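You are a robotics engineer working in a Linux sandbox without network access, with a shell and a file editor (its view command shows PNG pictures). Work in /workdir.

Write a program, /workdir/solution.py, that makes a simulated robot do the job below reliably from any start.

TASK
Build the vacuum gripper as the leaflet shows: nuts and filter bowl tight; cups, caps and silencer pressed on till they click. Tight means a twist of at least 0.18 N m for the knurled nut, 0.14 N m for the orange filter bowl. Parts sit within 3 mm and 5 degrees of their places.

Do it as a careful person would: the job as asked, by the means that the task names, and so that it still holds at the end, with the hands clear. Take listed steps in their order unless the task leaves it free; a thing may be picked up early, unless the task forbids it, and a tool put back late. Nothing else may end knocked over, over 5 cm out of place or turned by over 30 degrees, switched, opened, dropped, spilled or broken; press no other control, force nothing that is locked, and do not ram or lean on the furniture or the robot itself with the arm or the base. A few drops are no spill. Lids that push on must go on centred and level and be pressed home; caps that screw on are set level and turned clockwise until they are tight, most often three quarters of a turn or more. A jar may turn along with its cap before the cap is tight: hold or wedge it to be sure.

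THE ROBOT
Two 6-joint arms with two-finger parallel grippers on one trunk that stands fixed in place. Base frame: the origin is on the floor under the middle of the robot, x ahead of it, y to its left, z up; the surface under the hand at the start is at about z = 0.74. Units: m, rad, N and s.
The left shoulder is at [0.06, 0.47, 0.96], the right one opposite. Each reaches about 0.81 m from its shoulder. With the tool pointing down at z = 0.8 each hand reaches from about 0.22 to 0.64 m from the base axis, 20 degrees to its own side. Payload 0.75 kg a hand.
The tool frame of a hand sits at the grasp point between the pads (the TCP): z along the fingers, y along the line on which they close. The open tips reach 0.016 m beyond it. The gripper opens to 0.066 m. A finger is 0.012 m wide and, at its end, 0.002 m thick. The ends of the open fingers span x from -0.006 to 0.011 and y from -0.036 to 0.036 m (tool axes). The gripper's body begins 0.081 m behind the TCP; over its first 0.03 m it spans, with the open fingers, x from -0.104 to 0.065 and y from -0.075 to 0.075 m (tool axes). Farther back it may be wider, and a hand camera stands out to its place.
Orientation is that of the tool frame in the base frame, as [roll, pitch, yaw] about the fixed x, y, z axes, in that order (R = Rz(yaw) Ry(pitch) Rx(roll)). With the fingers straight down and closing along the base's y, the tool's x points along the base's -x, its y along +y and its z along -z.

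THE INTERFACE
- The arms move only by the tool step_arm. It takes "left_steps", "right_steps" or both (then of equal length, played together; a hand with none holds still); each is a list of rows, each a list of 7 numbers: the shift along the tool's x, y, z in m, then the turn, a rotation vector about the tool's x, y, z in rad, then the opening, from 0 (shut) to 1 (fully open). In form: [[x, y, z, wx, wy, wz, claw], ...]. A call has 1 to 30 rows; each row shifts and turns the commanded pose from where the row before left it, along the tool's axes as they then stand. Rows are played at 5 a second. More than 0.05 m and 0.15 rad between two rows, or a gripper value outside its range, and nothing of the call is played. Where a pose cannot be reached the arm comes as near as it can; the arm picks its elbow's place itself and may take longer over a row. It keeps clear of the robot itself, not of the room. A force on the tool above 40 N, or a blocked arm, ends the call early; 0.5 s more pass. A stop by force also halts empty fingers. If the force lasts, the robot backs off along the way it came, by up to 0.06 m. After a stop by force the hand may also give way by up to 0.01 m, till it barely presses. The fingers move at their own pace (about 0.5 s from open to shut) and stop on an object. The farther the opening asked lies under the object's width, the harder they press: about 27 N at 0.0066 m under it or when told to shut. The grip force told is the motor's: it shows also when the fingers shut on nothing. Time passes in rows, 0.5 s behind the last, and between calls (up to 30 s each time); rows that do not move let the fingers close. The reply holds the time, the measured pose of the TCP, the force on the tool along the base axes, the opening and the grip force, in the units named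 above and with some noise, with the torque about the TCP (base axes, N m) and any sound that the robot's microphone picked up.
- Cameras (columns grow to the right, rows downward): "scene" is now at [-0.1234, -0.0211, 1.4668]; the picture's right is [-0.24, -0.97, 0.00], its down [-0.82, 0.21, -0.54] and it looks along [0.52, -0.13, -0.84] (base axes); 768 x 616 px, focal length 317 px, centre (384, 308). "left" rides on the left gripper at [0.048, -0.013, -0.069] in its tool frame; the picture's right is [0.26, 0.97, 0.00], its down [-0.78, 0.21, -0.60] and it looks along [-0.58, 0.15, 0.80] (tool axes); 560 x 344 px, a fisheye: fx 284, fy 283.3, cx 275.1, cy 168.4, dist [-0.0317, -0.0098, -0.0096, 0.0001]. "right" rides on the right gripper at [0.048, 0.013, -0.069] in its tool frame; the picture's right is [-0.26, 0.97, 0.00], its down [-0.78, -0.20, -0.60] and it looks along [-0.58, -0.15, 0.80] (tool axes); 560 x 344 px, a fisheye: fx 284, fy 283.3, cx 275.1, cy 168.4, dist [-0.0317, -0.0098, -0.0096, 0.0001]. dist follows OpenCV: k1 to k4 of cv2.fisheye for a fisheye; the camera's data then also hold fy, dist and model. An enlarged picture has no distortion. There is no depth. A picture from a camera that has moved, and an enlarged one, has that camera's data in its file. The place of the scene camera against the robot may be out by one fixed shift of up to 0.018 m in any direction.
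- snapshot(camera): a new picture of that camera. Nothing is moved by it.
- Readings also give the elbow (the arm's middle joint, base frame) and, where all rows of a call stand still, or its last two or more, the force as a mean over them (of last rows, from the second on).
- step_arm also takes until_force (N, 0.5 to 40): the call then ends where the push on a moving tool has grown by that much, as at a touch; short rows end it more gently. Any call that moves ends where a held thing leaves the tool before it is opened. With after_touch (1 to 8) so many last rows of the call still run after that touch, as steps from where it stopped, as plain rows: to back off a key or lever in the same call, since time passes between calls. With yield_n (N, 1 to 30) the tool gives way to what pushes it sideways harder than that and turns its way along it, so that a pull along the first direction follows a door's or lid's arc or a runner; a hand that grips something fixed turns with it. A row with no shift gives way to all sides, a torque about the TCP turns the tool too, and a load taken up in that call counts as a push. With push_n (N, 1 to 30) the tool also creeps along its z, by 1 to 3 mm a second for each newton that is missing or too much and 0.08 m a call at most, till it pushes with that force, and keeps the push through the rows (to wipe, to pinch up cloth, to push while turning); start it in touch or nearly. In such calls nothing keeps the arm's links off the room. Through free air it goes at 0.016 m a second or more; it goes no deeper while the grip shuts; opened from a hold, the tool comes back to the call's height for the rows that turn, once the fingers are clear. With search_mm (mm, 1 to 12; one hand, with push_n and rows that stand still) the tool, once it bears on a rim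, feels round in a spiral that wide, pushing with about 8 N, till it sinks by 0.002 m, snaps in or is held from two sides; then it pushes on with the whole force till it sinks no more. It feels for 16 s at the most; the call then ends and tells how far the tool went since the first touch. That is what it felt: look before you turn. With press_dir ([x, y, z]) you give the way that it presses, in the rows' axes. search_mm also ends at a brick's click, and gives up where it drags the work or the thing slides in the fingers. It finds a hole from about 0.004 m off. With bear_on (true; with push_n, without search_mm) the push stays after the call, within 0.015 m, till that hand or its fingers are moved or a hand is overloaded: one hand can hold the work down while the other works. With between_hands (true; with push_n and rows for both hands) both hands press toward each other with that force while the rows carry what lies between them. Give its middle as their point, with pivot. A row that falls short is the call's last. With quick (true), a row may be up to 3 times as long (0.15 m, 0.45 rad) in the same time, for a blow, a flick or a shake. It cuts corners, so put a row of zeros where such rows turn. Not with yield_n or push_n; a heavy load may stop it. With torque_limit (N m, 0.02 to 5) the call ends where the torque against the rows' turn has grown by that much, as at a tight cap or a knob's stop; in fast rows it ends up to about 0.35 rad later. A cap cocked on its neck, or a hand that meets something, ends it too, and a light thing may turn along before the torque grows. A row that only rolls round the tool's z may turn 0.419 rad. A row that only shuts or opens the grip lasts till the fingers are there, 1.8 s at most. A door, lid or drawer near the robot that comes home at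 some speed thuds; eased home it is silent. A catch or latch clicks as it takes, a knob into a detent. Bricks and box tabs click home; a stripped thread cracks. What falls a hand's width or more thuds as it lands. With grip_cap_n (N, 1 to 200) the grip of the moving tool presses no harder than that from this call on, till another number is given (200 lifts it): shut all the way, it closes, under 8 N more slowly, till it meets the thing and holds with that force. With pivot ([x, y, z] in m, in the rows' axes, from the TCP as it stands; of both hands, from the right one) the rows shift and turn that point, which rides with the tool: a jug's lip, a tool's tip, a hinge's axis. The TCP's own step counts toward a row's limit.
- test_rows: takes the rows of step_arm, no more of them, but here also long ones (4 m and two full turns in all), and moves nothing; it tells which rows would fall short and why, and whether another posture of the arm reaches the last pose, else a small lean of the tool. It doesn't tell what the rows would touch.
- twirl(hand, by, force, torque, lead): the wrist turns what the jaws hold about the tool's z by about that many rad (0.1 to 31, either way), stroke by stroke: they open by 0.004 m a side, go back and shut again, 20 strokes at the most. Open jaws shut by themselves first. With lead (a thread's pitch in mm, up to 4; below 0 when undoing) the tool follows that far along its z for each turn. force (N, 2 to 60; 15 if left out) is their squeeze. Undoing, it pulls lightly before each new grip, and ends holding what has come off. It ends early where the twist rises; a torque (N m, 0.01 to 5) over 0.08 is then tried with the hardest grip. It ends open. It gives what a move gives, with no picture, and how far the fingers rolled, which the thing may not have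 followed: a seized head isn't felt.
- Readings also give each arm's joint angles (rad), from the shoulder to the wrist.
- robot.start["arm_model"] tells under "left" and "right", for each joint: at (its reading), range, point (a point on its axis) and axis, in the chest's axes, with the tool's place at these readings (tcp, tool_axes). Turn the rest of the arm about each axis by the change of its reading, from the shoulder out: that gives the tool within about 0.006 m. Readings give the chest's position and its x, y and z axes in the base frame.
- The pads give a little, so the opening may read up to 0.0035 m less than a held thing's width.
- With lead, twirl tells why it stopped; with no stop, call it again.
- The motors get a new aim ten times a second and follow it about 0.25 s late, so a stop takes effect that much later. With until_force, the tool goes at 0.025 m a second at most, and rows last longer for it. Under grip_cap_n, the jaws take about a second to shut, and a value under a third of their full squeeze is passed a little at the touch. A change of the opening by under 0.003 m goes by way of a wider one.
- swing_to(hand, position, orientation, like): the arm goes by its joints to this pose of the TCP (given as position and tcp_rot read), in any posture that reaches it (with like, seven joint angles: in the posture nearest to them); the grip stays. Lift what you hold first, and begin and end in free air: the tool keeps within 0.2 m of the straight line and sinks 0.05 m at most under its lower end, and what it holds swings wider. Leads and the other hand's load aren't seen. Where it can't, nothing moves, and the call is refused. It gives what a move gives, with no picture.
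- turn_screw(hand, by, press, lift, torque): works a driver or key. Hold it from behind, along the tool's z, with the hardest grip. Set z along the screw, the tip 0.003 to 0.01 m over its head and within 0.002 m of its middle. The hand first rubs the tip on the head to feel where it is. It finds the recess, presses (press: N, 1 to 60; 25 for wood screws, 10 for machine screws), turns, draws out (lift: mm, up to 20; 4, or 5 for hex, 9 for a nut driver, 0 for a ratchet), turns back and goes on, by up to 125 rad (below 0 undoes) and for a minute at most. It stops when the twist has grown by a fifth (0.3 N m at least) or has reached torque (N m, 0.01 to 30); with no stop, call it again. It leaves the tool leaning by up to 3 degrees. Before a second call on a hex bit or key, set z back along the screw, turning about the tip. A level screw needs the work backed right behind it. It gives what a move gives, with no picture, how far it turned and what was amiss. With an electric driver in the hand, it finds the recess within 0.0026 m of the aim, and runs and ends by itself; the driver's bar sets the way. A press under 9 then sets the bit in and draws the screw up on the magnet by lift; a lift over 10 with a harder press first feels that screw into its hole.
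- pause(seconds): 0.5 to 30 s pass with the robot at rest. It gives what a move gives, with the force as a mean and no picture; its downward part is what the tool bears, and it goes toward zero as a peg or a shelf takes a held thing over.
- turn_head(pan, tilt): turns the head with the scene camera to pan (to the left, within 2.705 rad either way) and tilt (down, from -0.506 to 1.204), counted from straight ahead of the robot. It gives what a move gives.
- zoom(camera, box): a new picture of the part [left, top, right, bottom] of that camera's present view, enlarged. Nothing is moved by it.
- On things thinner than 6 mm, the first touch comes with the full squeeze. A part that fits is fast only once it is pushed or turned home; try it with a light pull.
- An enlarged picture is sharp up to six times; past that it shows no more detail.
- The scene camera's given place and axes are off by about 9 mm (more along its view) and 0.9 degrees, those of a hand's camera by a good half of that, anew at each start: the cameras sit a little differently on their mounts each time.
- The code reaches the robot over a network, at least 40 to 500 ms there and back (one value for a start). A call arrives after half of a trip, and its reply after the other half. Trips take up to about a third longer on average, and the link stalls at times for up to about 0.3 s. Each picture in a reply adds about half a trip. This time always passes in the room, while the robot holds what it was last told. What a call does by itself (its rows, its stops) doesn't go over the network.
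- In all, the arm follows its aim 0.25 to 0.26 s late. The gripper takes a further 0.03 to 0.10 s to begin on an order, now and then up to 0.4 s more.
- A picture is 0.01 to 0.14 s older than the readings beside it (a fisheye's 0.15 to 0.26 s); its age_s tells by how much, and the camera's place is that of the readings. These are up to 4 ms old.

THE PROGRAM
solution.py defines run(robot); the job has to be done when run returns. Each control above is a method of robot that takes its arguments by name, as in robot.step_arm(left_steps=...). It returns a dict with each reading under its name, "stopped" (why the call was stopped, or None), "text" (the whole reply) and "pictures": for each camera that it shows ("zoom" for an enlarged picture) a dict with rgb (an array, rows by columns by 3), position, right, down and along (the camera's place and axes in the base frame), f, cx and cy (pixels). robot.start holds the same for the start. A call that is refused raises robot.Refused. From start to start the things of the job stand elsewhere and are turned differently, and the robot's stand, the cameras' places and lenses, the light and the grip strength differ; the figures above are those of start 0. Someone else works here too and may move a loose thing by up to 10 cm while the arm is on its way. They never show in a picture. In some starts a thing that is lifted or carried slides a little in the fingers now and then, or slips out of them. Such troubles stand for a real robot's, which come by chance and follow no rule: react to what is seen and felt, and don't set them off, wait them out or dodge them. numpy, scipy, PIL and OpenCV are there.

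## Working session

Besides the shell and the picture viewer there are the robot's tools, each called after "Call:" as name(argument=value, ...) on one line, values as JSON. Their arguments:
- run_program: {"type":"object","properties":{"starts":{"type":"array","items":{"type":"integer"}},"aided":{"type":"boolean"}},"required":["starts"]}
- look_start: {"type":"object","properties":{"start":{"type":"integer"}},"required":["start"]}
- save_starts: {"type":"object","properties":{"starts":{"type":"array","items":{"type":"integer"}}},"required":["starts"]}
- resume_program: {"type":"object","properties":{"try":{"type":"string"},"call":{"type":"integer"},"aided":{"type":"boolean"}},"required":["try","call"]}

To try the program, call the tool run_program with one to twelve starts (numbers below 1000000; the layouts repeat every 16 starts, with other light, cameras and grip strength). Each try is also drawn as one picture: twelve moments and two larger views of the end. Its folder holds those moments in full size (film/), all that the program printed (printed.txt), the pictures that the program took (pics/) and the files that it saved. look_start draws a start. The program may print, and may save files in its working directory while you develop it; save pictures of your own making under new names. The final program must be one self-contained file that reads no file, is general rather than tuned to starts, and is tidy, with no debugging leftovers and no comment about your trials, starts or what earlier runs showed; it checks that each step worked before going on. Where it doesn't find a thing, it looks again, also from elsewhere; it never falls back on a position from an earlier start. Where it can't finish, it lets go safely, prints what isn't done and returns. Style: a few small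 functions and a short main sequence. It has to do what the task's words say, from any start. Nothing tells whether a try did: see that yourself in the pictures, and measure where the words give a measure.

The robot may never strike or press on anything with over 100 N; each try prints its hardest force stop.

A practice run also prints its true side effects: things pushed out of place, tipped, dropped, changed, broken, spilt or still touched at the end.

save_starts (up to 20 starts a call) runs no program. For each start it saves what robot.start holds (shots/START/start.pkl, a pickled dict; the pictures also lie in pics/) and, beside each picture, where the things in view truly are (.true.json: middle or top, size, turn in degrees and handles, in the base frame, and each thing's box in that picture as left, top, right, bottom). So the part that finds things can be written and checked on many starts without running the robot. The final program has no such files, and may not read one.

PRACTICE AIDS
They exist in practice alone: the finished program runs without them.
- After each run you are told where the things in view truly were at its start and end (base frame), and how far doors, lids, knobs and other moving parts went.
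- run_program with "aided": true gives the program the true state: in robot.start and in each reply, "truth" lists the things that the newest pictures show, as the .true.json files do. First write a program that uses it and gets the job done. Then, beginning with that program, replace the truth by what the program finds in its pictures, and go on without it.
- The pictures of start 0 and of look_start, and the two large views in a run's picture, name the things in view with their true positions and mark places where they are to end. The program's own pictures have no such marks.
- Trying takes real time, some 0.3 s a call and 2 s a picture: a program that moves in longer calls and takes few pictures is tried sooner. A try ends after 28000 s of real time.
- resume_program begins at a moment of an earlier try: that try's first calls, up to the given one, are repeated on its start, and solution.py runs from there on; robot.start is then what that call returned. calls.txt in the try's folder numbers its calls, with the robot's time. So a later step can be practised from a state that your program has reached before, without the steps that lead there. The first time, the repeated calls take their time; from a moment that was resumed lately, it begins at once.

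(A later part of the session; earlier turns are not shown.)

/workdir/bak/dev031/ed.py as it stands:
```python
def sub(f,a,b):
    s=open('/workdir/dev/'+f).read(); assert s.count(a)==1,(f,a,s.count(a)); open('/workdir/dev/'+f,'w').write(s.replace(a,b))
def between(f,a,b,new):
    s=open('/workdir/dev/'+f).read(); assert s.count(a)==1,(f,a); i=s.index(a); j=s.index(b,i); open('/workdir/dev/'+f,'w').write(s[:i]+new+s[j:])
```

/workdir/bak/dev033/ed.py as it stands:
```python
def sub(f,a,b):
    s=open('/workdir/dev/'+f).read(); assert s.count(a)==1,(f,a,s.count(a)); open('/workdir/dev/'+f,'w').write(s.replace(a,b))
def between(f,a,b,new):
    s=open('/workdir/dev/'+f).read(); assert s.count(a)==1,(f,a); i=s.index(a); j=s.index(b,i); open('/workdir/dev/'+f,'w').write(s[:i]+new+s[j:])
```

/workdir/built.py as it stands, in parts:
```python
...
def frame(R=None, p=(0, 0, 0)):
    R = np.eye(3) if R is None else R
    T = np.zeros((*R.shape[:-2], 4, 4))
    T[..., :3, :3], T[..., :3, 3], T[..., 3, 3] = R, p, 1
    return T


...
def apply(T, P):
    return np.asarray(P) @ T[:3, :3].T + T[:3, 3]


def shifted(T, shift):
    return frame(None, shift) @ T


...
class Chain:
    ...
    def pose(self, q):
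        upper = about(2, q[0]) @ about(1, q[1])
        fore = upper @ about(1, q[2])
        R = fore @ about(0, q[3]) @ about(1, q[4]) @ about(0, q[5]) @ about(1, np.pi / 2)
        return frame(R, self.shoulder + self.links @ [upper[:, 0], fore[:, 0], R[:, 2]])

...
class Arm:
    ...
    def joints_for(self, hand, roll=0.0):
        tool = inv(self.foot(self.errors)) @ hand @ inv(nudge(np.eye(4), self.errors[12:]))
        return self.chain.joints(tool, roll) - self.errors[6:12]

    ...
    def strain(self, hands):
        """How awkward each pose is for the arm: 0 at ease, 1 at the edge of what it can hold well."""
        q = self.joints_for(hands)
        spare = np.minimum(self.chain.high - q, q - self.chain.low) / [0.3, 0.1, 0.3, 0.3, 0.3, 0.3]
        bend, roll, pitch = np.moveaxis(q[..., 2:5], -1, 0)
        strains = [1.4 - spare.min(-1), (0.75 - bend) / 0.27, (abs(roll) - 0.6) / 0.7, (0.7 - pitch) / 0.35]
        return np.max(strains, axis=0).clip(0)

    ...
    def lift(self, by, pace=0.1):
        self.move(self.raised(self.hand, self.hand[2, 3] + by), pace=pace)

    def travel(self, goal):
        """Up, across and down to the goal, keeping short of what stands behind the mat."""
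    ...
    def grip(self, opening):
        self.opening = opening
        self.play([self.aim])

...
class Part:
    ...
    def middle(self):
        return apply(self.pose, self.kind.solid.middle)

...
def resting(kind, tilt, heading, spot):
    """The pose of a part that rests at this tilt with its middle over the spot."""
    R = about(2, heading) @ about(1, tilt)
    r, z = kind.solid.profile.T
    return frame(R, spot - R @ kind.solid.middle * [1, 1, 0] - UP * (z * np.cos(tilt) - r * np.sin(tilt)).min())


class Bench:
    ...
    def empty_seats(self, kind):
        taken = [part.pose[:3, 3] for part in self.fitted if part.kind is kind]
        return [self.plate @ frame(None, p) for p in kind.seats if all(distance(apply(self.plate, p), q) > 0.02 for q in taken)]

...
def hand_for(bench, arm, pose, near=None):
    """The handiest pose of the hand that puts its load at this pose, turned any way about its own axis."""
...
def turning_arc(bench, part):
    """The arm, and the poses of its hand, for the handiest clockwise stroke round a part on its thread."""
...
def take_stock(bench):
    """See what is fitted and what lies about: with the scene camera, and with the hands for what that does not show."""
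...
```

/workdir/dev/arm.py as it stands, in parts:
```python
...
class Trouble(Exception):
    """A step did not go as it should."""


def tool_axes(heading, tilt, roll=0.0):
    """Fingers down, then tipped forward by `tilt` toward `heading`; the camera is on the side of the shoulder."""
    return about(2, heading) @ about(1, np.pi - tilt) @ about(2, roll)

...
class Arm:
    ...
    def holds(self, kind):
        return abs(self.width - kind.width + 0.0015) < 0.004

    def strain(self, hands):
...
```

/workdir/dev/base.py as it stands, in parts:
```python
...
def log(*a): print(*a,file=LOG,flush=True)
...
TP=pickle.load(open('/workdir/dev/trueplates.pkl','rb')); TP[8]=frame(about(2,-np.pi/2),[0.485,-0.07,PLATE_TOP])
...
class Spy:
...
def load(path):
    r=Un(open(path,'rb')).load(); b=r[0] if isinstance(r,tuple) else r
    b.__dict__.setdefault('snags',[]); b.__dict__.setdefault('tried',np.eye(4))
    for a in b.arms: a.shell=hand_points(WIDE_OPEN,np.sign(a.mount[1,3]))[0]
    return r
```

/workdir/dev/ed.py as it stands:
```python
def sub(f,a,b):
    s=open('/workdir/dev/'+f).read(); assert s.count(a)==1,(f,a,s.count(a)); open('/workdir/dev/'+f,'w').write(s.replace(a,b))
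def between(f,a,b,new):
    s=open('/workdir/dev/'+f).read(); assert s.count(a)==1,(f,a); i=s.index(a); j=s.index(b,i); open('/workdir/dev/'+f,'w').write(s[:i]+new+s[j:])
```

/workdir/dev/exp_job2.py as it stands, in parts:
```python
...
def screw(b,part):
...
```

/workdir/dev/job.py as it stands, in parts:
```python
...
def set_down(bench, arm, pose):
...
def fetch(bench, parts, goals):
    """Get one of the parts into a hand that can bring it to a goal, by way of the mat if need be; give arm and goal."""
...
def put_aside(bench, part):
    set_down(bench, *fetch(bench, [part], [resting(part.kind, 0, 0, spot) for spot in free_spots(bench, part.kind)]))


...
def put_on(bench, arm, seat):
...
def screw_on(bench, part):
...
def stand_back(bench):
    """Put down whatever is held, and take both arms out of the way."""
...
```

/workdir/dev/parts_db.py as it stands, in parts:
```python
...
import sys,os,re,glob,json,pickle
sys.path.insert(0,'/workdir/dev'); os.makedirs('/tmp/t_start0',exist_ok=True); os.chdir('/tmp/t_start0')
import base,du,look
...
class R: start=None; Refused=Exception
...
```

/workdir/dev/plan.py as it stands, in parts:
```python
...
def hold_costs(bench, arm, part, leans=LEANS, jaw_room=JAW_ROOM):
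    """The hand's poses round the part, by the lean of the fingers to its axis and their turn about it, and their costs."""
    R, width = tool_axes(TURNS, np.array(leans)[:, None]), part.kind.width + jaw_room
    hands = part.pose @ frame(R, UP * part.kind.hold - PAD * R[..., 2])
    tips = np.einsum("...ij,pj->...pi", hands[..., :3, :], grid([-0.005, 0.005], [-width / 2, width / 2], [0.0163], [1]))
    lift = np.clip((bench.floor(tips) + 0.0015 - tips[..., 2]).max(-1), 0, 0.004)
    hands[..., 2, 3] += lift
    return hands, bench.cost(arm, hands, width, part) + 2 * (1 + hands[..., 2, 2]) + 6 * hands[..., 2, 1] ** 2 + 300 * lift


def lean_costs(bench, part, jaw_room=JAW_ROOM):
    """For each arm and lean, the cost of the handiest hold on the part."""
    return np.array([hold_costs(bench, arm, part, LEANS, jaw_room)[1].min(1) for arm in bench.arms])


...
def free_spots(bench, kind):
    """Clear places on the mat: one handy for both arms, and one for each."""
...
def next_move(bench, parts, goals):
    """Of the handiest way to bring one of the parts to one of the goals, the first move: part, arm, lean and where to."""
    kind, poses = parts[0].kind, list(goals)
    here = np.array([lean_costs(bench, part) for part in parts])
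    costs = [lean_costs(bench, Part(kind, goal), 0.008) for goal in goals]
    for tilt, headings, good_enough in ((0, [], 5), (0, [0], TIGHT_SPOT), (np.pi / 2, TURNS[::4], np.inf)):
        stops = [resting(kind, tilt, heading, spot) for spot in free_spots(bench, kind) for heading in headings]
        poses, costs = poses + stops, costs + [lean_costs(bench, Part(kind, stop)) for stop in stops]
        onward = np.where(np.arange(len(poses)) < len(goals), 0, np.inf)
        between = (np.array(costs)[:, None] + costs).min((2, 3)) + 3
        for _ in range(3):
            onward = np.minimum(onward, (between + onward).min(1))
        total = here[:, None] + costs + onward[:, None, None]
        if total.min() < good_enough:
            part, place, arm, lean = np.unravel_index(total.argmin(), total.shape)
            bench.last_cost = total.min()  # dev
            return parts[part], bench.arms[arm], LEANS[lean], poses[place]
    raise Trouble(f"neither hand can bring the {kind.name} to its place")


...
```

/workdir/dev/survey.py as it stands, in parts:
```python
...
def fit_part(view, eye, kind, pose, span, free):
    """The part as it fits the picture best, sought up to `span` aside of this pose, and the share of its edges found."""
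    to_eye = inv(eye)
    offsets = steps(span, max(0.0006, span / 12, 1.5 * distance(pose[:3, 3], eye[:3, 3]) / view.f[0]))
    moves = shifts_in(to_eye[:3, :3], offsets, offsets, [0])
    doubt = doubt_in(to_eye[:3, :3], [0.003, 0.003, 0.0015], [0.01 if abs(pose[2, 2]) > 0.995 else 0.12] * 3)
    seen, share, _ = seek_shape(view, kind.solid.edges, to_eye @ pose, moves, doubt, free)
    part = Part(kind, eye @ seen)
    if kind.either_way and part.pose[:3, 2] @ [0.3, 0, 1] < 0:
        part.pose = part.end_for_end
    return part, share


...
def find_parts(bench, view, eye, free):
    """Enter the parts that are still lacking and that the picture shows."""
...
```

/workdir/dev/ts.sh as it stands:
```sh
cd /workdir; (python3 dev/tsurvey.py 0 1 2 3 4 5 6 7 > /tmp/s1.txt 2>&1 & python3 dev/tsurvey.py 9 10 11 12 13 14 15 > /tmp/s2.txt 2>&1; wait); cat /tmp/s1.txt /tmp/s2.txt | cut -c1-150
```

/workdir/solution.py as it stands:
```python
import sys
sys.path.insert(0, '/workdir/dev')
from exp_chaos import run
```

```bash
cd /workdir/dev; python3 - <<'EOF'
import sys; sys.path.insert(0,'/workdir/dev')
from ed import *
sub('survey.py','part.pose[:3, 2] @ [0.3, 0, 1] < 0:','part.pose[:3, 2] @ [0.3, 0, 1] < -0.1:')
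EOF
ls ../runs/034_start39/cp | grep screw | tr '\n' ' '; cat > /tmp/t1.py <<'EOF'
import sys; sys.path.insert(0,'/workdir/dev')
from parts_db import *
for f in sorted(glob.glob('/workdir/runs/034_start39/cp/*screw.pkl'))[-4:]:
    b=base.load(f); part=[p for p in b.fitted if not p.fast][0]; arm,arc=turning_arc(b,part)
    q=arm.joints_for(arc); print(f[-16:],arm.side,len(arc),'q0',q[0],'q1',q[-1],'strain',arm.strain(arc[[0,-1]]))
print(arm.chain.low,arm.chain.high,arm.sag)
EOF
python3 /tmp/t1.py; sed -n 372,381p ../runs/034_start39/log.txt | cut -c1-200; grep -h "out of reach" ../runs/0[23]*/log.txt | cut -c1-220
```

```text
0329_screw.pkl 0755_screw.pkl 0900_screw.pkl 1103_screw.pkl 1212_screw.pkl 1247_screw.pkl 1339_screw.pkl p/1103_screw.pkl left 24 q0 [-0.87 -0.56  0.96 -0.04  1.15 -0.38] q1 [-0.88 -0.58  1.   -0.05  1.14  2.63] strain [0. 0.]
p/1212_screw.pkl left 24 q0 [-0.87 -0.57  1.   -0.05  1.15 -2.47] q1 [-0.88 -0.56  0.97 -0.05  1.15  0.53] strain [0. 0.]
p/1247_screw.pkl left 12 q0 [-0.85 -0.69  1.25 -0.14  0.83 -2.78] q1 [-0.79 -0.52  0.92 -0.25  1.23 -1.27] strain [0.5 0. ]
p/1339_screw.pkl right 24 q0 [ 0.85 -0.66  1.17 -0.    1.03 -0.44] q1 [ 0.84 -0.67  1.2   0.    1.02  2.56] strain [0. 0.]
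[-3.05 -3.19 -0.16 -3.05 -1.83 -3.05] [ 3.05 -0.15  2.91  3.05  2.2   3.05] [-0.01 -0.01  0.    0.   -0.   -0.  ]
  over seat [-73.9 -37.1  53.5] | true foot [-74.99 -35.87  53.  ] err [ 1.07 -1.25  0.55] tilt 1 yaw 84.0
  enter (-0.2 -0.0 -15.8 16.6 2) (0.3 -0.3 -10.3 12.8 2) (0.0 0.8 -6.9 7.3 2) (0.3 0.2 -5.1 3.9 3) (0.3 -0.7 -1.0 0.9 3) (0.5 -0.3 0.6 -0.2 2)
  rubbed 
  home [ -0.91   1.17 -14.33]  (-0.5 -0.1 -8.5 6.4 5) (-0.9 1.2 -8.3 1.4 10)
  plate view 0.88 [ 0.62  1.03 -0.93] [-0.37 -0.26 -0.3 ]
  seat view 0.82 [-0.02 -0.08  9.1 ] | true foot [-74.99 -37.87  25.  ] err [ 0.08 -0.17  0.1 ] tilt 0 yaw 85.0
1103 1798 screw nut left 24 lean 0.0
  plate view 0.79 [0.15 0.18 0.31] [ 0.13  0.07 -0.02]
  seat view 0.86 [-0.22  0.05  9.1 ] | true foot [-74.99 -37.87  25.  ] err [-0.06 -0.35  0.1 ] tilt 0 yaw 85.0
  straddle (-0.1 0.4 -0.4) (-0.1 -1.1 -11.3 12.4 3) (-0.5 0.1 -5.5 4.3 5) (-0.1 0.2 0.2 -1.2 4)
    raise Trouble(reply["stopped"] or "a pose was out of reach")
    raise Trouble(reply["stopped"] or "a pose was out of reach")
    raise Trouble(reply["stopped"] or "a pose was out of reach")
    raise Trouble(reply["stopped"] or "a pose was out of reach")
    raise Trouble(reply["stopped"] or "a pose was out of reach")
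    raise Trouble(reply["stopped"] or "a pose was out of reach")
    raise Trouble(reply["stopped"] or "a pose was out of reach")
    raise Trouble(reply["stopped"] or "a pose was out of reach")
    raise Trouble(reply["stopped"] or "a pose was out of reach")
    raise Trouble(reply["stopped"] or "a pose was out of reach")
    raise Trouble(reply["stopped"] or "a pose was out of reach")
    raise Trouble(reply["stopped"] or "a pose was out of reach")
    raise Trouble(reply["stopped"] or "a pose was out of reach")
    raise Trouble(reply["stopped"] or "a pose was out of reach")
    raise Trouble(reply["stopped"] or "a pose was out of reach")
   # 286 step_arm {}  | left hand out of reach, approached as far as the arm can: row 28 (row 28: the arm would meet the robot's body; short by 0.027 m and 0.0 rad)
TROUBLE 286 a pose was out of reach 
   # 299 step_arm {}  | left hand out of reach, approached as far as the arm can: row 28 (row 28: the arm would meet the robot's body; short by 0.03 m and 0.0 rad)
TROUBLE 299 a pose was out of reach 
   # 312 step_arm {}  | left hand out of reach, approached as far as the arm can: row 28 (row 28: the arm would meet the robot's body; short by 0.031 m and 0.0 rad)
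TROUBLE 312 a pose was out of reach 
   # 325 step_arm {}  | left hand out of reach, approached as far as the arm can: row 28 (row 28: the arm would meet the robot's body; short by 0.024 m and 0.0 rad)
TROUBLE 325 a pose was out of reach 
   # 338 step_arm {}  | left hand out of reach, approached as far as the arm can: row 28 (row 28: the arm would meet the robot's body; short by 0.026 m and 0.0 rad)
TROUBLE 338 a pose was out of reach 
   # 351 step_arm {}  | left hand out of reach, approached as far as the arm can: row 28 (row 28: the arm would meet the robot's body; short by 0.026 m and 0.0 rad)
TROUBLE 351 a pose was out of reach 
   # 364 step_arm {}  | left hand out of reach, approached as far as the arm can: row 28 (row 28: the arm would meet the robot's body; short by 0.024 m and 0.0 rad)
TROUBLE 364 a pose was out of reach 
   # 1191 step_arm {}  | left hand out of reach, approached as far as the arm can: row 4 (row 4: the arm would meet the robot's body; short by 0.008 m and 0.0 rad)
TROUBLE 1191 a pose was out of reach 
   # 1209 step_arm {}  | left hand out of reach, approached as far as the arm can: row 2 (row 2: the arm would meet the robot's body; short by 0.004 m and 0.0 rad)
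TROUBLE 1209 a pose was out of reach 
   # 1285 step_arm {}  | left hand out of reach, approached as far as the arm can: row 3 (row 3: the arm would meet the robot's body; short by 0.005 m and 0.0 rad)
TROUBLE 1285 a pose was out of reach 
   # 1306 step_arm {}  | left hand out of reach, approached as far as the arm can: row 4 (row 4: the arm would meet the robot's body; short by 0.006 m and 0.017 rad)
TROUBLE 1306 a pose was out of reach 
   # 198 step_arm {}  | right hand out of reach, approached as far as the arm can: row 1 (row 1: the arm can't take that pose from this posture; short by 0.0 m and 0.07 rad)
TROUBLE 198 a pose was out of reach 
   # 234 step_arm {}  | right hand out of reach, approached as far as the arm can: row 1 (row 1: the arm can't take that pose from this posture; short by 0.0 m and 0.07 rad)
TROUBLE 234 a pose was out of reach 
   # 267 step_arm {}  | right hand out of reach, approached as far as the arm can: row 1 (row 1: the arm can't take that pose from this posture; short by 0.0 m and 0.087 rad)
TROUBLE 267 a pose was out of reach 
   # 1200 step_arm {}  | left hand out of reach, approached as far as the arm can: row 1 (row 1: the arm can't take that pose from this posture; short by 0.0 m and 0.052 rad)
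TROUBLE 1200 a pose was out of reach 
   # 1234 step_arm {}  | left hand out of reach, approached as far as the arm can: row 1 (row 1: the arm can't take that pose from this posture; short by 0.0 m and 0.052 rad)
TROUBLE 1234 a pose was out of reach 
    raise Trouble(reply["stopped"] or "a pose was out of reach")
    raise Trouble(reply["stopped"] or "a pose was out of reach")
```

```bash
cd /workdir; sed -n 1180,1201p runs/034_start39/calls.txt | tr '\n' ';'; echo; sed -n 1212,1235p runs/034_start39/calls.txt | tr '\n' ';'; echo; grep -l "can't take that pose" runs/*/log.txt; f=$(grep -l "can't take that pose" runs/02*/log.txt | head -1); grep -B4 "can't take that pose" $f | cut -c1-200; grep -c . runs/033_start39/calls.txt; ls runs/033_start39/
```

```text
1180 1952.0 s step_arm;1181 1953.0 s step_arm;1182 1954.1 s step_arm;1183 1955.1 s step_arm;1184 1956.2 s step_arm;1185 1957.1 s step_arm;1186 1958.2 s step_arm;1187 1959.4 s step_arm;1188 1960.3 s step_arm;1189 1961.7 s step_arm;1190 1962.7 s step_arm;1191 1963.7 s step_arm;1192 1964.9 s step_arm;1193 1966.1 s step_arm;1194 1967.3 s step_arm;1195 1968.3 s step_arm;1196 1969.5 s step_arm;1197 1970.5 s step_arm;1198 1971.4 s step_arm;1199 1972.6 s step_arm;1200 1974.2 s step_arm;1201 1975.2 s step_arm;
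1212 1984.2 s zoom;1213 2002.5 s step_arm;1214 2003.3 s step_arm;1215 2004.0 s step_arm;1216 2004.1 s snapshot;1217 2005.2 s step_arm;1218 2005.2 s zoom;1219 2007.2 s step_arm;1220 2008.2 s step_arm;1221 2009.2 s step_arm;1222 2010.1 s step_arm;1223 2011.1 s step_arm;1224 2011.8 s step_arm;1225 2012.8 s step_arm;1226 2013.8 s step_arm;1227 2014.9 s step_arm;1228 2015.8 s step_arm;1229 2016.6 s step_arm;1230 2017.8 s step_arm;1231 2019.2 s step_arm;1232 2020.2 s step_arm;1233 2021.4 s step_arm;1234 2023.2 s step_arm;1235 2024.2 s step_arm;
runs/014_start12/log.txt
runs/031_start37/log.txt
runs/034_start39/log.txt
3464
calls.txt
film
film.png
pics
printed.txt
solution.py
```

```bash
cd /workdir; grep -B5 "can't take that pose" runs/031_start37/log.txt | cut -c1-220; grep "screw" runs/031_start37/log.txt | head -5; grep -B2 "can't take that pose" runs/014_start12/log.txt | cut -c1-220 | head -20
```

```text
  stroke 4 52.5 (0.01 -0.3 xy0.5 z4 F23) (-0.01 -0.2 xy0.4 z3 F23) (0.04 -0.2 xy0.4 z3 F22) (-0.01 -0.2 xy1.0 z3 F22) back [-0.6 -0.5 -0.5]
  stroke 4 31.8 (0.05 -0.3 xy0.5 z-0 F18) (0.08 -0.6 xy0.6 z-0 F18) (0.01 -0.4 xy0.5 z-0 F18) (0.06 -0.3 xy0.4 z-0 F19) back [ 0.2 -0.6 -1.3]
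   twist 0.07  0.19
  stroke 4 31.8 (0.05 -0.3 xy0.5 z-1 F18) (0.00 -0.4 xy0.6 z-1 F20) (0.06 -0.7 xy0.7 z-1 F18) (0.13 -1.3 xy0.6 z-1 F19) back [-0.5 -0.8  0.7]
   twist 0.12  0.06
   # 198 step_arm {}  | right hand out of reach, approached as far as the arm can: row 1 (row 1: the arm can't take that pose from this posture; short by 0.0 m and 0.07 rad)
--
211 454 screw filter bowl right 18 lean 0.0
  plate view 0.82 [-0.65 -0.23  0.39] [ 0.01 -0.09 -0.09]
  seat view 0.7 [-0.05  0.15  0.02] 
  straddle (1.0 1.1 5.0) (-0.5 -0.4 -0.2) (-0.8 -0.8 -12.0 12.2 3) (0.6 -0.2 -4.2 5.0 2) (-1.2 -1.3 -2.1 0.0 3) (1.3 0.7 1.9 -2.1 2)
  stroke 4 53.2 (0.03 -0.3 xy0.5 z2 F4) (0.03 -0.1 xy2.1 z1 F2) (0.05 -0.2 xy1.1 z0 F9) (0.03 0.0 xy1.2 z3 F23) back [ 0.8  1.7 -0. ]
   # 234 step_arm {}  | right hand out of reach, approached as far as the arm can: row 1 (row 1: the arm can't take that pose from this posture; short by 0.0 m and 0.07 rad)
--
247 523 screw filter bowl right 18 lean 0.0
  plate view 0.85 [-0.12  0.11  0.02] [ 0.14 -0.04  0.25]
  seat view 0.71 [-0.06 -0.18  0.24] 
  straddle (0.8 0.3 3.1) (0.6 0.3 -7.9 8.9 3) (0.6 -0.1 -0.7 0.9 3)
  stroke 4 52.8 (0.05 -0.3 xy0.6 z2 F13) (0.02 -0.1 xy0.9 z3 F14) (0.06 -0.0 xy0.9 z3 F16) (-0.01 -0.2 xy0.9 z3 F18) back [0.7 0.6 2.3]
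   # 267 step_arm {}  | right hand out of reach, approached as far as the arm can: row 1 (row 1: the arm can't take that pose from this posture; short by 0.0 m and 0.087 rad)
135 288 screw filter bowl right 24 lean 0.1
211 454 screw filter bowl right 18 lean 0.0
247 523 screw filter bowl right 18 lean 0.0
301 637 screw filter bowl right 22 lean 0.4
560 1105 screw nut right 24 lean 0.0
 plate view 0.84 [ 0.35 -0.57 -0.02] [-0.01  0.16  0.07] sd [0.09 0.1  0.29]
cal [ 22.41  -2.12  -2.56   1.21   2.79  14.15   5.59   4.1   -3.73 -14.82  -1.07 -35.87   3.46  -0.23  -1.87  -1.29   3.41  -2.49]
   # 35 step_arm {}  | left hand out of reach, approached as far as the arm can: row 1 (row 1: the arm can't take that pose from this posture; short by 0.01 m and 0.0 rad)
```

```bash
cd /workdir/dev; python3 - <<'EOF'
import sys; sys.path.insert(0,'/workdir/dev')
from ed import *
sub('plan.py','''    hands = part.pose @ frame(R, UP * part.kind.hold - PAD * R[..., 2])
''','''    height = part.kind.hold if part.pose[2, 2] > -0.5 else part.kind.solid.middle[2]
    hands = part.pose @ frame(R, UP * height - PAD * R[..., 2])
''')
sub('arm.py','''        return abs(self.width - kind.width + 0.0015) < 0.004
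''','''        return -0.0025 < kind.width - self.width < max(0.0055, 0.2 * kind.width)
''')
sub('arm.py','''    """A step did not go as it should."""
''','''    """A step did not go as it should."""


class NoWay(Trouble):
    """A part can't be moved as things stand; the hands are empty."""
''')
sub('plan.py','raise Trouble(f"neither hand can bring','raise NoWay(f"neither hand can bring')
sub('job.py','''    set_down(bench, *fetch(bench, [part], [resting(part.kind, 0, 0, spot) for spot in free_spots(bench, part.kind)]))
''','''    """Stand the part on a clear spot of the mat, if there is a way."""
    with contextlib.suppress(NoWay):
        set_down(bench, *fetch(bench, [part], [resting(part.kind, 0, 0, spot) for spot in free_spots(bench, part.kind)]))
''')
EOF
cat > /tmp/t1.py <<'EOF'
import sys; sys.path.insert(0,'/workdir/dev')
from parts_db import *
f=sorted(glob.glob('/workdir/runs/034_start39/cp/*stock.pkl'))[-1]
b,v=base.load(f); b.loose=[]; find_parts(b,v,b.eye,ahead); b.snags=[]
cup=[p for p in b.loose if p.pose[2,2]<0][0]
for xy in ((22,-116),(0,-150),(150,-100),(-200,0),(300,50),(-300,-150),(-150,60),(0,100)):
    cup.pose=resting(CUP,np.pi,0,apply(b.plate,np.r_[xy,-18]*MM))
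    try:
        part,arm,lean,pose=next_move(b,[cup],b.empty_seats(CUP)); print(xy,arm.side,lean,pose[:3,2],b.last_cost,lean_costs(b,cup).min())
    except Trouble as e: print(xy,e,lean_costs(b,cup).min())
EOF
python3 /tmp/t1.py
```

```text
(22, -116) left 2.4000000000000004 [-0.87 -0.5   0.  ] 34.14082833580519 25.575850847649292
(0, -150) left 2.4000000000000004 [-1.  0.  0.] 10.331918166508435 1.3329742059989322
(150, -100) right -2.4000000000000004 [ 0.5  -0.87  0.  ] 11.190104840936483 2.130005236720085
(-200, 0) left -2.3000000000000003 [0. 1. 0.] 7.538750946948299 1.055377250323537
(300, 50) right -2.3000000000000003 [0. 1. 0.] 7.8232611458773125 0.9140339918313476
(-300, -150) left -2.3000000000000003 [0. 1. 0.] 7.328684385301339 0.9140339918313474
(-150, 60) left -2.3000000000000003 [0. 1. 0.] 7.4533279244306145 0.9824578085777048
(0, 100) neither hand can bring the cup to its place inf
```

```bash
cd /workdir; cat > dev/exp_flip.py <<'EOF'
"""Practice only: upside-down cups, and a nut put on collar-up."""
import base, job, look
from job import *
from base import log
def report(bench):
    P=base.TP[base.START%16]
    for t in bench.robot.truth or []:
        if t['name'].split()[-1] in ('cup','nut','cap') and t['tilt']>5: log('   TRUE',t['name'],(apply(inv(P),t['centre'])*1000).round(),'tilt',t['tilt'])
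def again(bench):
    stand_back(bench); take_stock(bench); report(bench)
def mend(bench,kinds):
    for _ in range(4):
        try:
            again(bench)
            for part in [p for p in bench.fitted if not p.fast]: screw_on(bench,part)
            odd=[p for p in bench.loose if p.kind in kinds and p.pose[2,2]<0.9]
            if not odd: return log('MENDED')
            for p in odd: put_aside(bench,p)
        except Trouble as e: log('TROUBLE',bench.robot.n,e); bench.snags.append(bench.tried)
    log('NOT MENDED')
def drop_cup(bench):
    cups=[p for p in bench.loose if p.kind is CUP and p.pose[2,2]>0.9]
    goals=[shifted(resting(CUP,2.0,h,s),0.012*UP) for s in free_spots(bench,CUP) for h in TURNS[::6]]
    arm,pose=fetch(bench,cups,goals); hand=hand_for(bench,arm,pose); arm.travel(hand); log('DROP cup')
    arm.grip(0.06); arm.load=None; arm.lift(0.04)
def flip_nut(bench):
    seat=bench.empty_seats(SPACER)[-1]
    put_on(bench,*fetch(bench,[p for p in bench.loose if p.kind is SPACER],[seat]))
    set_down(bench,*fetch(bench,[p for p in bench.loose if p.kind is NUT],[resting(NUT,np.pi,0,s) for s in free_spots(bench,NUT)]))
    nut=bench.loose[-1]; nut.pose=nut.end_for_end; real=job.look_at_part
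    def fooled(bench,arm,part): part.pose=part.end_for_end; real(bench,arm,part); part.pose=part.end_for_end
    job.look_at_part=fooled
    try: put_on(bench,*fetch(bench,[nut],[bench.empty_seats(NUT)[-1]]))
    finally: job.look_at_part=real
def build(bench):
    again(bench)
    for step,kinds in ([(flip_nut,[NUT]),(drop_cup,[CUP,CAP])] if base.START%2==0 else [(drop_cup,[CUP])]*3):
        try: step(bench)
        except Trouble as e: log('TROUBLE',bench.robot.n,e)
        mend(bench,kinds)
job.build=build
def run(robot): job.run(base.Spy(robot))
EOF
sed -i 's/exp_chaos/exp_flip/' solution.py; cd /tmp/t_start0 && python3 -c "
import sys; sys.path.insert(0,'/workdir/dev')
import exp_flip; print('ok')"; cd /workdir
```

```text
ok
```

Call:
run_program(starts=[10,4,7,13], aided=true)

```text
start 10: the program ran to its end; ended at 691 s after 376 calls; force stops 0; side effects: none; picture: runs/035_start10/film.png
truly, at the start (base frame, m): blue spacer middle [0.385, -0.026, 0.756], turned 87.0 degrees; blue spacer middle [0.641, 0.224, 0.748], turned -62.0 degrees; blue spacer middle [0.395, 0.027, 0.756], turned 146.0 degrees; blue spacer middle [0.443, 0.209, 0.756], turned -168.0 degrees; filter cartridge middle [0.499, 0.167, 0.761], turned 104.0 degrees; knurled nut middle [0.336, -0.078, 0.754], turned 86.0 degrees; suction cup middle [0.577, -0.246, 0.761], turned -132.0 degrees; knurled nut middle [0.322, 0.232, 0.754], turned 13.0 degrees; suction cup middle [0.616, -0.336, 0.753], turned -10.0 degrees; knurled nut middle [0.584, 0.201, 0.754], turned -91.0 degrees; suction cup middle [0.34, -0.318, 0.761], turned -21.0 degrees; knurled nut middle [0.403, 0.257, 0.754], turned -155.0 degrees; suction cup middle [0.432, -0.277, 0.761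], turned 10.0 degrees; red blanking cap middle [0.33, -0.012, 0.756], turned 118.0 degrees; red blanking cap middle [0.614, -0.172, 0.748], turned 90.0 degrees; orange filter bowl middle [0.474, 0.358, 0.757], turned -3.0 degrees
truly, at the end (base frame, m): blue spacer middle [0.447, -0.145, 0.774], turned 6.0 degrees; blue spacer middle [0.641, 0.224, 0.748], turned -62.0 degrees; blue spacer middle [0.395, 0.027, 0.756], turned 146.0 degrees; blue spacer middle [0.443, 0.209, 0.756], turned -168.0 degrees; filter cartridge middle [0.499, 0.167, 0.761], turned 104.0 degrees; knurled nut middle [0.336, -0.078, 0.754], turned 86.0 degrees; suction cup middle [0.577, -0.246, 0.761], turned -131.0 degrees; knurled nut middle [0.317, 0.069, 0.754], turned 119.0 degrees; suction cup middle [0.616, -0.336, 0.753], turned -10.0 degrees; knurled nut middle [0.584, 0.201, 0.754], turned -91.0 degrees; suction cup middle [0.319, -0.171, 0.761], turned -101.0 degrees; knurled nut middle [0.403, 0.257, 0.754], turned -155.0 degrees; suction cup middle [0.432, -0.277, 0.761], turned 10.0 degrees; red blanking cap middle [0.33, -0.012, 0.756], turned 118.0 degrees; red blanking cap middle [0.379, 0.131, 0.756], turned -156.0 degrees; orange filter bowl middle [0.474, 0.358, 0.757], turned -3.0 degrees
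Not done: filter cartridge not fitted, filter bowl not fitted, spacer not fitted, spacer not fitted, spacer not fitted, nut not fitted, nut not fitted, nut not fitted, nut not fitted, cap not fitted, cap not fitted, silencer not fitted, cup not fitted, cup not fitted, cup not fitted, cup not fitted.

start 4: the program ran to its end; ended at 640 s after 326 calls; force stops 0; side effects: none; picture: runs/035_start4/film.png
truly, at the start (base frame, m): blue spacer middle [0.598, 0.165, 0.756], turned -101.0 degrees; blue spacer middle [0.398, 0.206, 0.756], turned 87.0 degrees; blue spacer middle [0.374, -0.135, 0.756], turned -90.0 degrees; blue spacer middle [0.353, -0.305, 0.756], turned 58.0 degrees; filter cartridge middle [0.584, 0.129, 0.761], turned 115.0 degrees; knurled nut middle [0.333, -0.208, 0.754], turned -128.0 degrees; suction cup middle [0.528, -0.338, 0.761], turned 111.0 degrees; knurled nut middle [0.343, 0.035, 0.754], turned 178.0 degrees; suction cup middle [0.598, -0.427, 0.761], turned -111.0 degrees; knurled nut middle [0.342, 0.182, 0.754], turned -141.0 degrees; suction cup middle [0.414, -0.5, 0.761], turned -10.0 degrees; knurled nut middle [0.515, 0.174, 0.754], turned 140.0 degrees; suction cup middle [0.402, -0.409, 0.761], turned -101.0 degrees; red blanking cap middle [0.456, -0.443, 0.756], turned 161.0 degrees; red blanking cap middle [0.572, -0.169, 0.756], turned -151.0 degrees; orange filter bowl middle [0.325, -0.101, 0.764], turned -15.0 degrees
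truly, at the end (base frame, m): blue spacer middle [0.598, 0.165, 0.756], turned -101.0 degrees; blue spacer middle [0.398, 0.206, 0.756], turned 87.0 degrees; blue spacer middle [0.447, -0.244, 0.774], turned -178.0 degrees; blue spacer middle [0.353, -0.305, 0.756], turned 58.0 degrees; filter cartridge middle [0.584, 0.129, 0.761], turned 115.0 degrees; knurled nut middle [0.333, -0.208, 0.754], turned -128.0 degrees; suction cup middle [0.528, -0.338, 0.761], turned 111.0 degrees; knurled nut middle [0.343, 0.035, 0.754], turned 178.0 degrees; suction cup middle [0.598, -0.427, 0.761], turned -111.0 degrees; knurled nut middle [0.321, 0.192, 0.754], turned 87.0 degrees; suction cup middle [0.41, -0.002, 0.761], turned -104.0 degrees; knurled nut middle [0.515, 0.174, 0.754], turned 140.0 degrees; suction cup middle [0.402, -0.409, 0.761], turned -101.0 degrees; red blanking cap middle [0.456, -0.443, 0.756], turned 161.0 degrees; red blanking cap middle [0.572, -0.169, 0.756], turned -152.0 degrees; orange filter bowl middle [0.325, -0.101, 0.764], turned -15.0 degrees
Not done: filter cartridge not fitted, filter bowl not fitted, spacer not fitted, spacer not fitted, spacer not fitted, nut not fitted, nut not fitted, nut not fitted, nut not fitted, cap not fitted, cap not fitted, silencer not fitted, cup not fitted, cup not fitted, cup not fitted, cup not fitted.

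start 7: the program ran to its end; ended at 956 s after 488 calls; force stops 0; side effects: none; picture: runs/035_start7/film.png
truly, at the start (base frame, m): blue spacer middle [0.434, 0.114, 0.756], turned -177.0 degrees; blue spacer middle [0.543, -0.172, 0.756], turned -176.0 degrees; blue spacer middle [0.283, -0.089, 0.756], turned 176.0 degrees; blue spacer middle [0.418, 0.258, 0.756], turned -38.0 degrees; filter cartridge middle [0.277, 0.062, 0.761], turned -60.0 degrees; knurled nut middle [0.286, 0.3, 0.754], turned 154.0 degrees; suction cup middle [0.278, 0.013, 0.761], turned -154.0 degrees; knurled nut middle [0.557, 0.132, 0.75], turned -3.0 degrees; suction cup middle [0.429, -0.169, 0.761], turned 38.0 degrees; knurled nut middle [0.344, 0.097, 0.754], turned -2.0 degrees; suction cup middle [0.338, -0.14, 0.761], turned 12.0 degrees; knurled nut middle [0.549, 0.022, 0.754], turned -114.0 degrees; suction cup middle [0.375, -0.325, 0.761], turned -118.0 degrees; red blanking cap middle [0.487, -0.316, 0.756], turned -3.0 degrees; red blanking cap middle [0.559, -0.029, 0.748], turned -158.0 degrees; orange filter bowl middle [0.528, 0.29, 0.764], turned -101.0 degrees
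truly, at the end (base frame, m): blue spacer middle [0.434, 0.114, 0.756], turned -177.0 degrees; blue spacer middle [0.543, -0.172, 0.756], turned -176.0 degrees; blue spacer middle [0.283, -0.089, 0.756], turned 176.0 degrees; blue spacer middle [0.418, 0.258, 0.756], turned -38.0 degrees; filter cartridge middle [0.277, 0.062, 0.761], turned -60.0 degrees; knurled nut middle [0.286, 0.3, 0.754], turned 154.0 degrees; suction cup middle [0.278, 0.013, 0.761], turned -154.0 degrees; knurled nut middle [0.557, 0.132, 0.75], turned -3.0 degrees; suction cup middle [0.429, -0.169, 0.761], turned 38.0 degrees; knurled nut middle [0.344, 0.097, 0.754], turned -2.0 degrees; suction cup middle [0.338, -0.14, 0.761], turned 12.0 degrees; knurled nut middle [0.549, 0.022, 0.754], turned -114.0 degrees; suction cup middle [0.399, 0.339, 0.761], turned 90.0 degrees; red blanking cap middle [0.487, -0.316, 0.756], turned -3.0 degrees; red blanking cap middle [0.559, -0.029, 0.748], turned -158.0 degrees; orange filter bowl middle [0.528, 0.29, 0.764], turned -101.0 degrees
Not done: filter cartridge not fitted, filter bowl not fitted, spacer not fitted, spacer not fitted, spacer not fitted, spacer not fitted, nut not fitted, nut not fitted, nut not fitted, nut not fitted, cap not fitted, cap not fitted, silencer not fitted, cup not fitted, cup not fitted, cup not fitted, cup not fitted.

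start 13: the program ran to its end; ended at 670 s after 360 calls; force stops 0; side effects: none; picture: runs/035_start13/film.png
truly, at the start (base frame, m): blue spacer middle [0.479, 0.291, 0.756], turned -48.0 degrees; blue spacer middle [0.398, 0.085, 0.756], turned -51.0 degrees; blue spacer middle [0.58, 0.157, 0.756], turned 32.0 degrees; blue spacer middle [0.368, -0.027, 0.756], turned 173.0 degrees; filter cartridge middle [0.29, 0.142, 0.761], turned 7.0 degrees; knurled nut middle [0.334, 0.318, 0.754], turned 40.0 degrees; suction cup middle [0.353, -0.1, 0.761], turned 78.0 degrees; knurled nut middle [0.532, 0.326, 0.754], turned 113.0 degrees; suction cup middle [0.595, -0.244, 0.761], turned 74.0 degrees; knurled nut middle [0.456, 0.204, 0.754], turned -53.0 degrees; suction cup middle [0.525, -0.247, 0.761], turned 85.0 degrees; knurled nut middle [0.397, 0.28, 0.754], turned -30.0 degrees; suction cup middle [0.341, -0.296, 0.761], turned -95.0 degrees; red blanking cap middle [0.685, -0.283, 0.748], turned -76.0 degrees; red blanking cap middle [0.588, -0.347, 0.756], turned 45.0 degrees; orange filter bowl middle [0.555, 0.265, 0.764], turned -179.0 degrees
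truly, at the end (base frame, m): blue spacer middle [0.479, 0.291, 0.756], turned -48.0 degrees; blue spacer middle [0.398, 0.085, 0.756], turned -51.0 degrees; blue spacer middle [0.58, 0.157, 0.756], turned 32.0 degrees; blue spacer middle [0.368, -0.027, 0.756], turned 173.0 degrees; filter cartridge middle [0.29, 0.142, 0.761], turned 7.0 degrees; knurled nut middle [0.334, 0.318, 0.754], turned 40.0 degrees; suction cup middle [0.353, -0.1, 0.761], turned 78.0 degrees; knurled nut middle [0.532, 0.326, 0.754], turned 113.0 degrees; suction cup middle [0.595, -0.244, 0.761], turned 74.0 degrees; knurled nut middle [0.456, 0.204, 0.754], turned -53.0 degrees; suction cup middle [0.525, -0.247, 0.761], turned 85.0 degrees; knurled nut middle [0.397, 0.28, 0.754], turned -30.0 degrees; suction cup middle [0.368, 0.171, 0.761], turned 74.0 degrees; red blanking cap middle [0.685, -0.283, 0.748], turned -76.0 degrees; red blanking cap middle [0.588, -0.347, 0.756], turned 45.0 degrees; orange filter bowl middle [0.555, 0.265, 0.764], turned -179.0 degrees
Not done: filter cartridge not fitted, filter bowl not fitted, spacer not fitted, spacer not fitted, spacer not fitted, spacer not fitted, nut not fitted, nut not fitted, nut not fitted, nut not fitted, cap not fitted, cap not fitted, silencer not fitted, cup not fitted, cup not fitted, cup not fitted, cup not fitted.
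```

```bash
cd /workdir; for s in 10 4 7 13; do echo == $s; grep "DROP\|TROUBLE\|TRUE\|MENDED\|relay\|final\|screw\|seat view\|width" runs/035_start$s/log.txt | cut -c1-110; done
```

```text
== 10
   TRUE red blanking cap [102. 129. -18.] tilt 90
60 100 spacer right 0.0 final [-43.94 -99.84] [ 75. -38.] 1.2
  width 0.0175 held [-0.01 -0.09  9.78]
  seat view 0.83 [-0.26 -0.58  1.14] | true foot [ 75.04 -37.75   0.  ] err [ 0.55 -0.51  1.14] tilt 0 yaw 6.0
96 158 nut left 0.9 relay [-302.04 -163.19] [-194.81 -110.52] 10.2
  width 0.0258 held [ 0.32 -0.07 10.84]
121 200 nut left 2.4 final [-199.21 -106.69] [-140.  -167.5] 3.9
  width 0.0253 held [ 0.28  0.03 11.03]
TROUBLE 134 the nut sits badly in the hand
   TRUE knurled nut [-202. -107.   -5.] tilt 90
   TRUE red blanking cap [102. 129. -18.] tilt 90
156 241 nut left 0.8 final [-201.87 -106.74] [-140.  -167.5] 4.8
  width 0.0252 held [-0.1   0.06 10.36]
   TRUE red blanking cap [102. 129. -18.] tilt 90
MENDED
192 314 cup right -0.8 relay [ 248.49 -144.6 ] [353.    32.46] 4.4
  width 0.0379 held [-1.15  0.23 10.98]
216 372 cup right 1.5 final [340.19  33.6 ] [-198.33  -79.11] 0.4
220 382 cup right 1.3 final [353.08  21.83] [-221.82  -97.46] 0.7
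  width 0.0381 held [-0.04  1.05 10.55]
DROP cup
   TRUE suction cup [-181. -105.   -5.] tilt 180
   TRUE red blanking cap [102. 129. -18.] tilt 90
247 431 cap right -1.8 relay [101.75 128.5 ] [  83.06 -171.48] 10.8
251 466 cup left 2.3 relay [-181.28 -104.3 ] [-253.54 -168.78] 6.5
  width 0.0365 held [-8.19 -2.78 18.63]
280 530 cup left 0.8 final [-259.52 -156.67] [ 100.  -167.5] 1.4
283 537 cup left 0.6 final [-253.51 -168.58] [ 100.  -167.5] 0.6
  width 0.0381 held [ 0.09 -0.9  10.05]
   TRUE red blanking cap [102. 129. -18.] tilt 90
317 587 cap right 1.8 relay [101.77 128.49] [348.    32.47] 11.2
  width 0.0148 held [ 0.53  0.2  12.75]
340 632 cap right -0.7 final [339.67  32.73] [-200.  -107.5] 5.0
  width 0.0148 held [ 1.73 -3.13 12.25]
MENDED
== 4
62 104 spacer right 0.0 final [ -34.96 -110.9 ] [ 75. -38.] 1.2
  width 0.0178 held [-1.29 -0.24 10.23]
  seat view 0.74 [0.27 0.45 1.22] | true foot [ 74.16 -37.85   0.  ] err [0.38 0.12 1.22] tilt 0 yaw -178.0
100 170 nut left 0.9 relay [-351.93 -143.4 ] [-286.99  -92.69] 9.9
  width 0.0252 held [-0.65 -1.03 11.88]
128 228 nut right -2.3 final [-289.66  -87.01] [360.    2.5] 3.9
  width 0.0252 held [ 1.14 -1.32 10.45]
TROUBLE 142 the nut sits badly in the hand
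   TRUE knurled nut [-302. -116.   -5.] tilt 90
164 285 nut left 0.9 final [-302.46 -115.86] [-360.  -167.5] 3.1
  width 0.0252 held [ 0.16  0.65 11.59]
MENDED
197 349 cup right 0.9 relay [330.63 -70.43] [-296.52  -96.26] 4.4
  width 0.0381 held [ 0.12 -0.62 10.44]
224 420 cup right -1.1 final [-291.89 -105.95] [368.38  -5.84] 1.7
228 434 cup left -1.6 final [-291.04  -90.52] [-290.03  -95.68] 1.3
  width 0.0381 held [ 0.34 -0.07 10.74]
DROP cup
   TRUE suction cup [-294. -133.   -5.] tilt 180
257 496 cup left -2.3 relay [-294.47 -132.72] [-316.52  -36.26] 6.2
  width 0.0366 held [ 8.05 -0.05 17.16]
285 557 cup left -0.8 final [-309.4   -46.68] [-170.   -77.5] 1.7
288 564 cup left -0.5 final [-312.06  -35.8 ] [-170.   -77.5] 0.5
  width 0.0377 held [ 0.22  0.45 11.72]
MENDED
== 7
   TRUE knurled nut [-152.  122.  -16.] tilt 37
63 112 cup right 0.9 relay [305.21 -59.64] [221.21 -70.92] 4.4
  width 0.0379 held [ 1.23  0.08 10.43]
88 173 cup right -1.6 final [209.12 -76.54] [-178.3  -175.92] 0.6
92 186 cup right -1.2 final [217.43 -67.94] [-218.42  -79.2 ] 1.0
  width 0.0384 held [ 0.44 -0.15 10.43]
DROP cup
   TRUE knurled nut [-152.  122.  -16.] tilt 36
   TRUE suction cup [-189. -106.   -5.] tilt 180
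120 234 cup left -2.3 relay [-188.81 -105.78] [-371.3   -31.08] 6.1
  width 0.0367 held [ 7.71 -0.94 18.76]
147 303 cup left 0.9 relay [-360.39  -36.65] [-170.  -167.5] 5.1
151 312 cup left -0.5 relay [-368.51  -27.27] [-170.  -167.5] 4.2
  width 0.0384 held [-0.09  0.94 11.35]
176 362 cup left 0.0 final [-167.96 -167.07] [-360.   -37.5] 0.0
  width 0.0382 held [-0.69 -0.53 11.16]
   TRUE knurled nut [-152.  122.  -16.] tilt 36
MENDED
213 408 cup left -0.8 relay [-360.14  -35.32] [-203.42  -98.71] 4.4
  width 0.0382 held [ 0.3   0.34 10.14]
238 466 cup left 1.8 final [-209.71  -85.86] [-161.58 -175.8 ] 0.1
242 478 cup left 1.5 final [-204.29  -96.1 ] [-181.82 -167.58] 0.8
  width 0.0382 held [-0.04 -0.47 10.86]
DROP cup
   TRUE knurled nut [-152.  122.  -16.] tilt 36
   TRUE suction cup [-147. -162.   -5.] tilt 180
270 528 cup left -2.3 relay [-146.7 -161.7] [-221.3   -81.08] 6.8
  width 0.037 held [ 7.92  0.96 17.92]
297 595 cup right -0.9 final [-207.86  -85.04] [360.   -7.5] 2.1
303 610 cup right -0.2 final [-216.27  -76.44] [360.   -7.5] 1.5
  width 0.0379 held [0.89 0.04 9.22]
   TRUE knurled nut [-152.  122.  -16.] tilt 36
MENDED
338 656 cup right -0.8 relay [360.81  -7.19] [203.58 -88.8 ] 4.4
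  width 0.0377 held [ 1.12 -1.36 10.46]
363 714 cup right -1.6 final [208.88 -76.64] [-178.3  -175.92] 0.6
366 721 cup right -1.2 final [205.35 -87.15] [-218.42  -79.2 ] 1.0
  width 0.0384 held [ 0.2   0.78 11.73]
DROP cup
   TRUE knurled nut [-152.  122.  -16.] tilt 36
   TRUE suction cup [-190. -108.   -5.] tilt 180
393 766 cup left -2.3 relay [-190.53 -107.88] [-371.3   -31.08] 6.1
  width 0.0372 held [ 8.05 -1.04 18.25]
420 835 cup left 0.9 relay [-360.32  -35.93] [-170.  -167.5] 5.1
424 845 cup left -0.5 relay [-367.26  -27.85] [-170.  -167.5] 4.3
  width 0.0379 held [-0.3   0.31  9.25]
448 890 cup left 0.0 final [-169.7  -167.26] [-360.   -37.5] 0.0
  width 0.0379 held [ 0.26 -0.06  9.7 ]
   TRUE knurled nut [-152.  122.  -16.] tilt 36
MENDED
== 13
61 113 cup right 0.9 relay [ 276.23 -143.76] [361.3   28.92] 4.5
  width 0.0378 held [-0.01  1.1  10.74]
86 167 cup right 1.8 final [350.27  23.7 ] [ -59.92 -155.68] 0.1
TROUBLE 89 the cup is not where it was
   TRUE suction cup [368.  24.  -4.] tilt 52
100 189 cup right 0.7 final [367.58  23.61] [310.  -67.5] 0.6
  width 0.0382 held [ 0.89 -1.12 10.34]
MENDED
136 252 cup right 0.9 relay [310.82 -64.84] [361.3   28.92] 4.6
  width 0.0382 held [0.85 0.63 9.53]
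162 312 cup right 1.8 final [350.49  23.96] [ -59.92 -155.68] 0.1
TROUBLE 165 the cup is not where it was
   TRUE suction cup [365.  25.  -4.] tilt 52
176 335 cup right 0.5 final [365.04  24.54] [310.  -67.5] 0.5
  width 0.0382 held [-0.33  0.55  9.56]
MENDED
214 399 cup right 0.9 relay [311.48 -65.3 ] [361.3   28.92] 4.6
  width 0.0378 held [0.49 0.25 9.96]
239 456 cup right 1.8 final [348.61  24.78] [ -59.92 -155.68] 0.1
242 463 cup right 1.4 final [358.33  31.62] [ -88.42 -175.8 ] 2.0
  width 0.0378 held [-1.57  0.84 10.4 ]
DROP cup
   TRUE suction cup [ -71. -149.   -5.] tilt 180
269 516 cup left -2.3 relay [ -70.88 -149.01] [-183.58 -128.8 ] 6.2
  width 0.0364 held [ 7.49  2.69 19.05]
296 576 cup left -0.8 relay [-188.87 -117.99] [ -80.  -167.5] 4.4
299 584 cup left -0.5 relay [-182.92 -127.99] [ -60.  -167.5] 3.5
  width 0.0382 held [-0.07 -1.33 10.01]
323 622 cup left 0.0 final [ -59.34 -166.91] [-190.  -117.5] 0.0
  width 0.0378 held [-0.05  0.11 10.93]
MENDED
```

```bash
cd /workdir; grep -A2 "cap right -1.8" runs/035_start10/log.txt | cut -c1-220; ls runs/035_start10/cp; cat > /tmp/t1.py <<'EOF'
import sys; sys.path.insert(0,'/workdir/dev')
from parts_db import *
b=base.load('/workdir/runs/034_start10/cp/1326_cap.pkl'); b.snags=[]
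cap=[p for p in b.loose if p.kind is CAP and p.pose[2,2]<0.5][0]; mid=cap.middle
print(apply(inv(b.plate),mid)*1000)
for h in (0,np.pi/2,np.pi,-np.pi/2):
  for dz in (0,-0.002,0.002):
    cap.pose=resting(CAP,np.pi/2,h,np.r_[mid[:2],TABLE_TOP+dz])
    c=lean_costs(b,cap)[1]
    try:
        part,arm,lean,pose=next_move(b,[cap],b.empty_seats(CAP)); print(round(h,1),dz,arm.side,round(lean,1),pose[:3,2],round(b.last_cost,1),c.min().round(1))
    except Trouble as e: print(round(h,1),dz,e,c.min(),LEANS[np.isfinite(c)])
EOF
python3 /tmp/t1.py
```

```text
247 431 cap right -1.8 relay [101.75 128.5 ] [  83.06 -171.48] 10.8
  part view 0.73 [ 0.19 -0.89 -1.63] [1.   0.01 0.06] [0.   1.   0.02] | true foot [101.9  129.27 -26.  ] err [ 0.74 -0.58 -1.27] tilt 90 yaw 90.0
251 466 cup left 2.3 relay [-181.28 -104.3 ] [-253.54 -168.78] 6.5
0060_stock.pkl
0156_stock.pkl
0192_stock.pkl
0247_stock.pkl
0317_stock.pkl
0374_stock.pkl
[101.62 127.77 -17.65]
0 0 right -1.9 [0.5  0.87 0.  ] 10.7 1.8
0 -0.002 right -1.9 [0.5  0.87 0.  ] 11.3 2.4
0 0.002 right -1.9 [0.5  0.87 0.  ] 10.0 1.1
1.6 0 neither hand can bring the cap to its place inf []
1.6 -0.002 neither hand can bring the cap to its place inf []
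1.6 0.002 right -2.0 [0.5  0.87 0.  ] 35.2 26.1
3.1 0 right 1.3 [0. 1. 0.] 10.5 1.8
3.1 -0.002 right 1.3 [0. 1. 0.] 11.1 2.4
3.1 0.002 right 1.3 [0. 1. 0.] 9.8 1.1
-1.6 0 neither hand can bring the cap to its place inf []
-1.6 -0.002 neither hand can bring the cap to its place inf []
-1.6 0.002 right 1.1 [0. 1. 0.] 34.8 26.0
```

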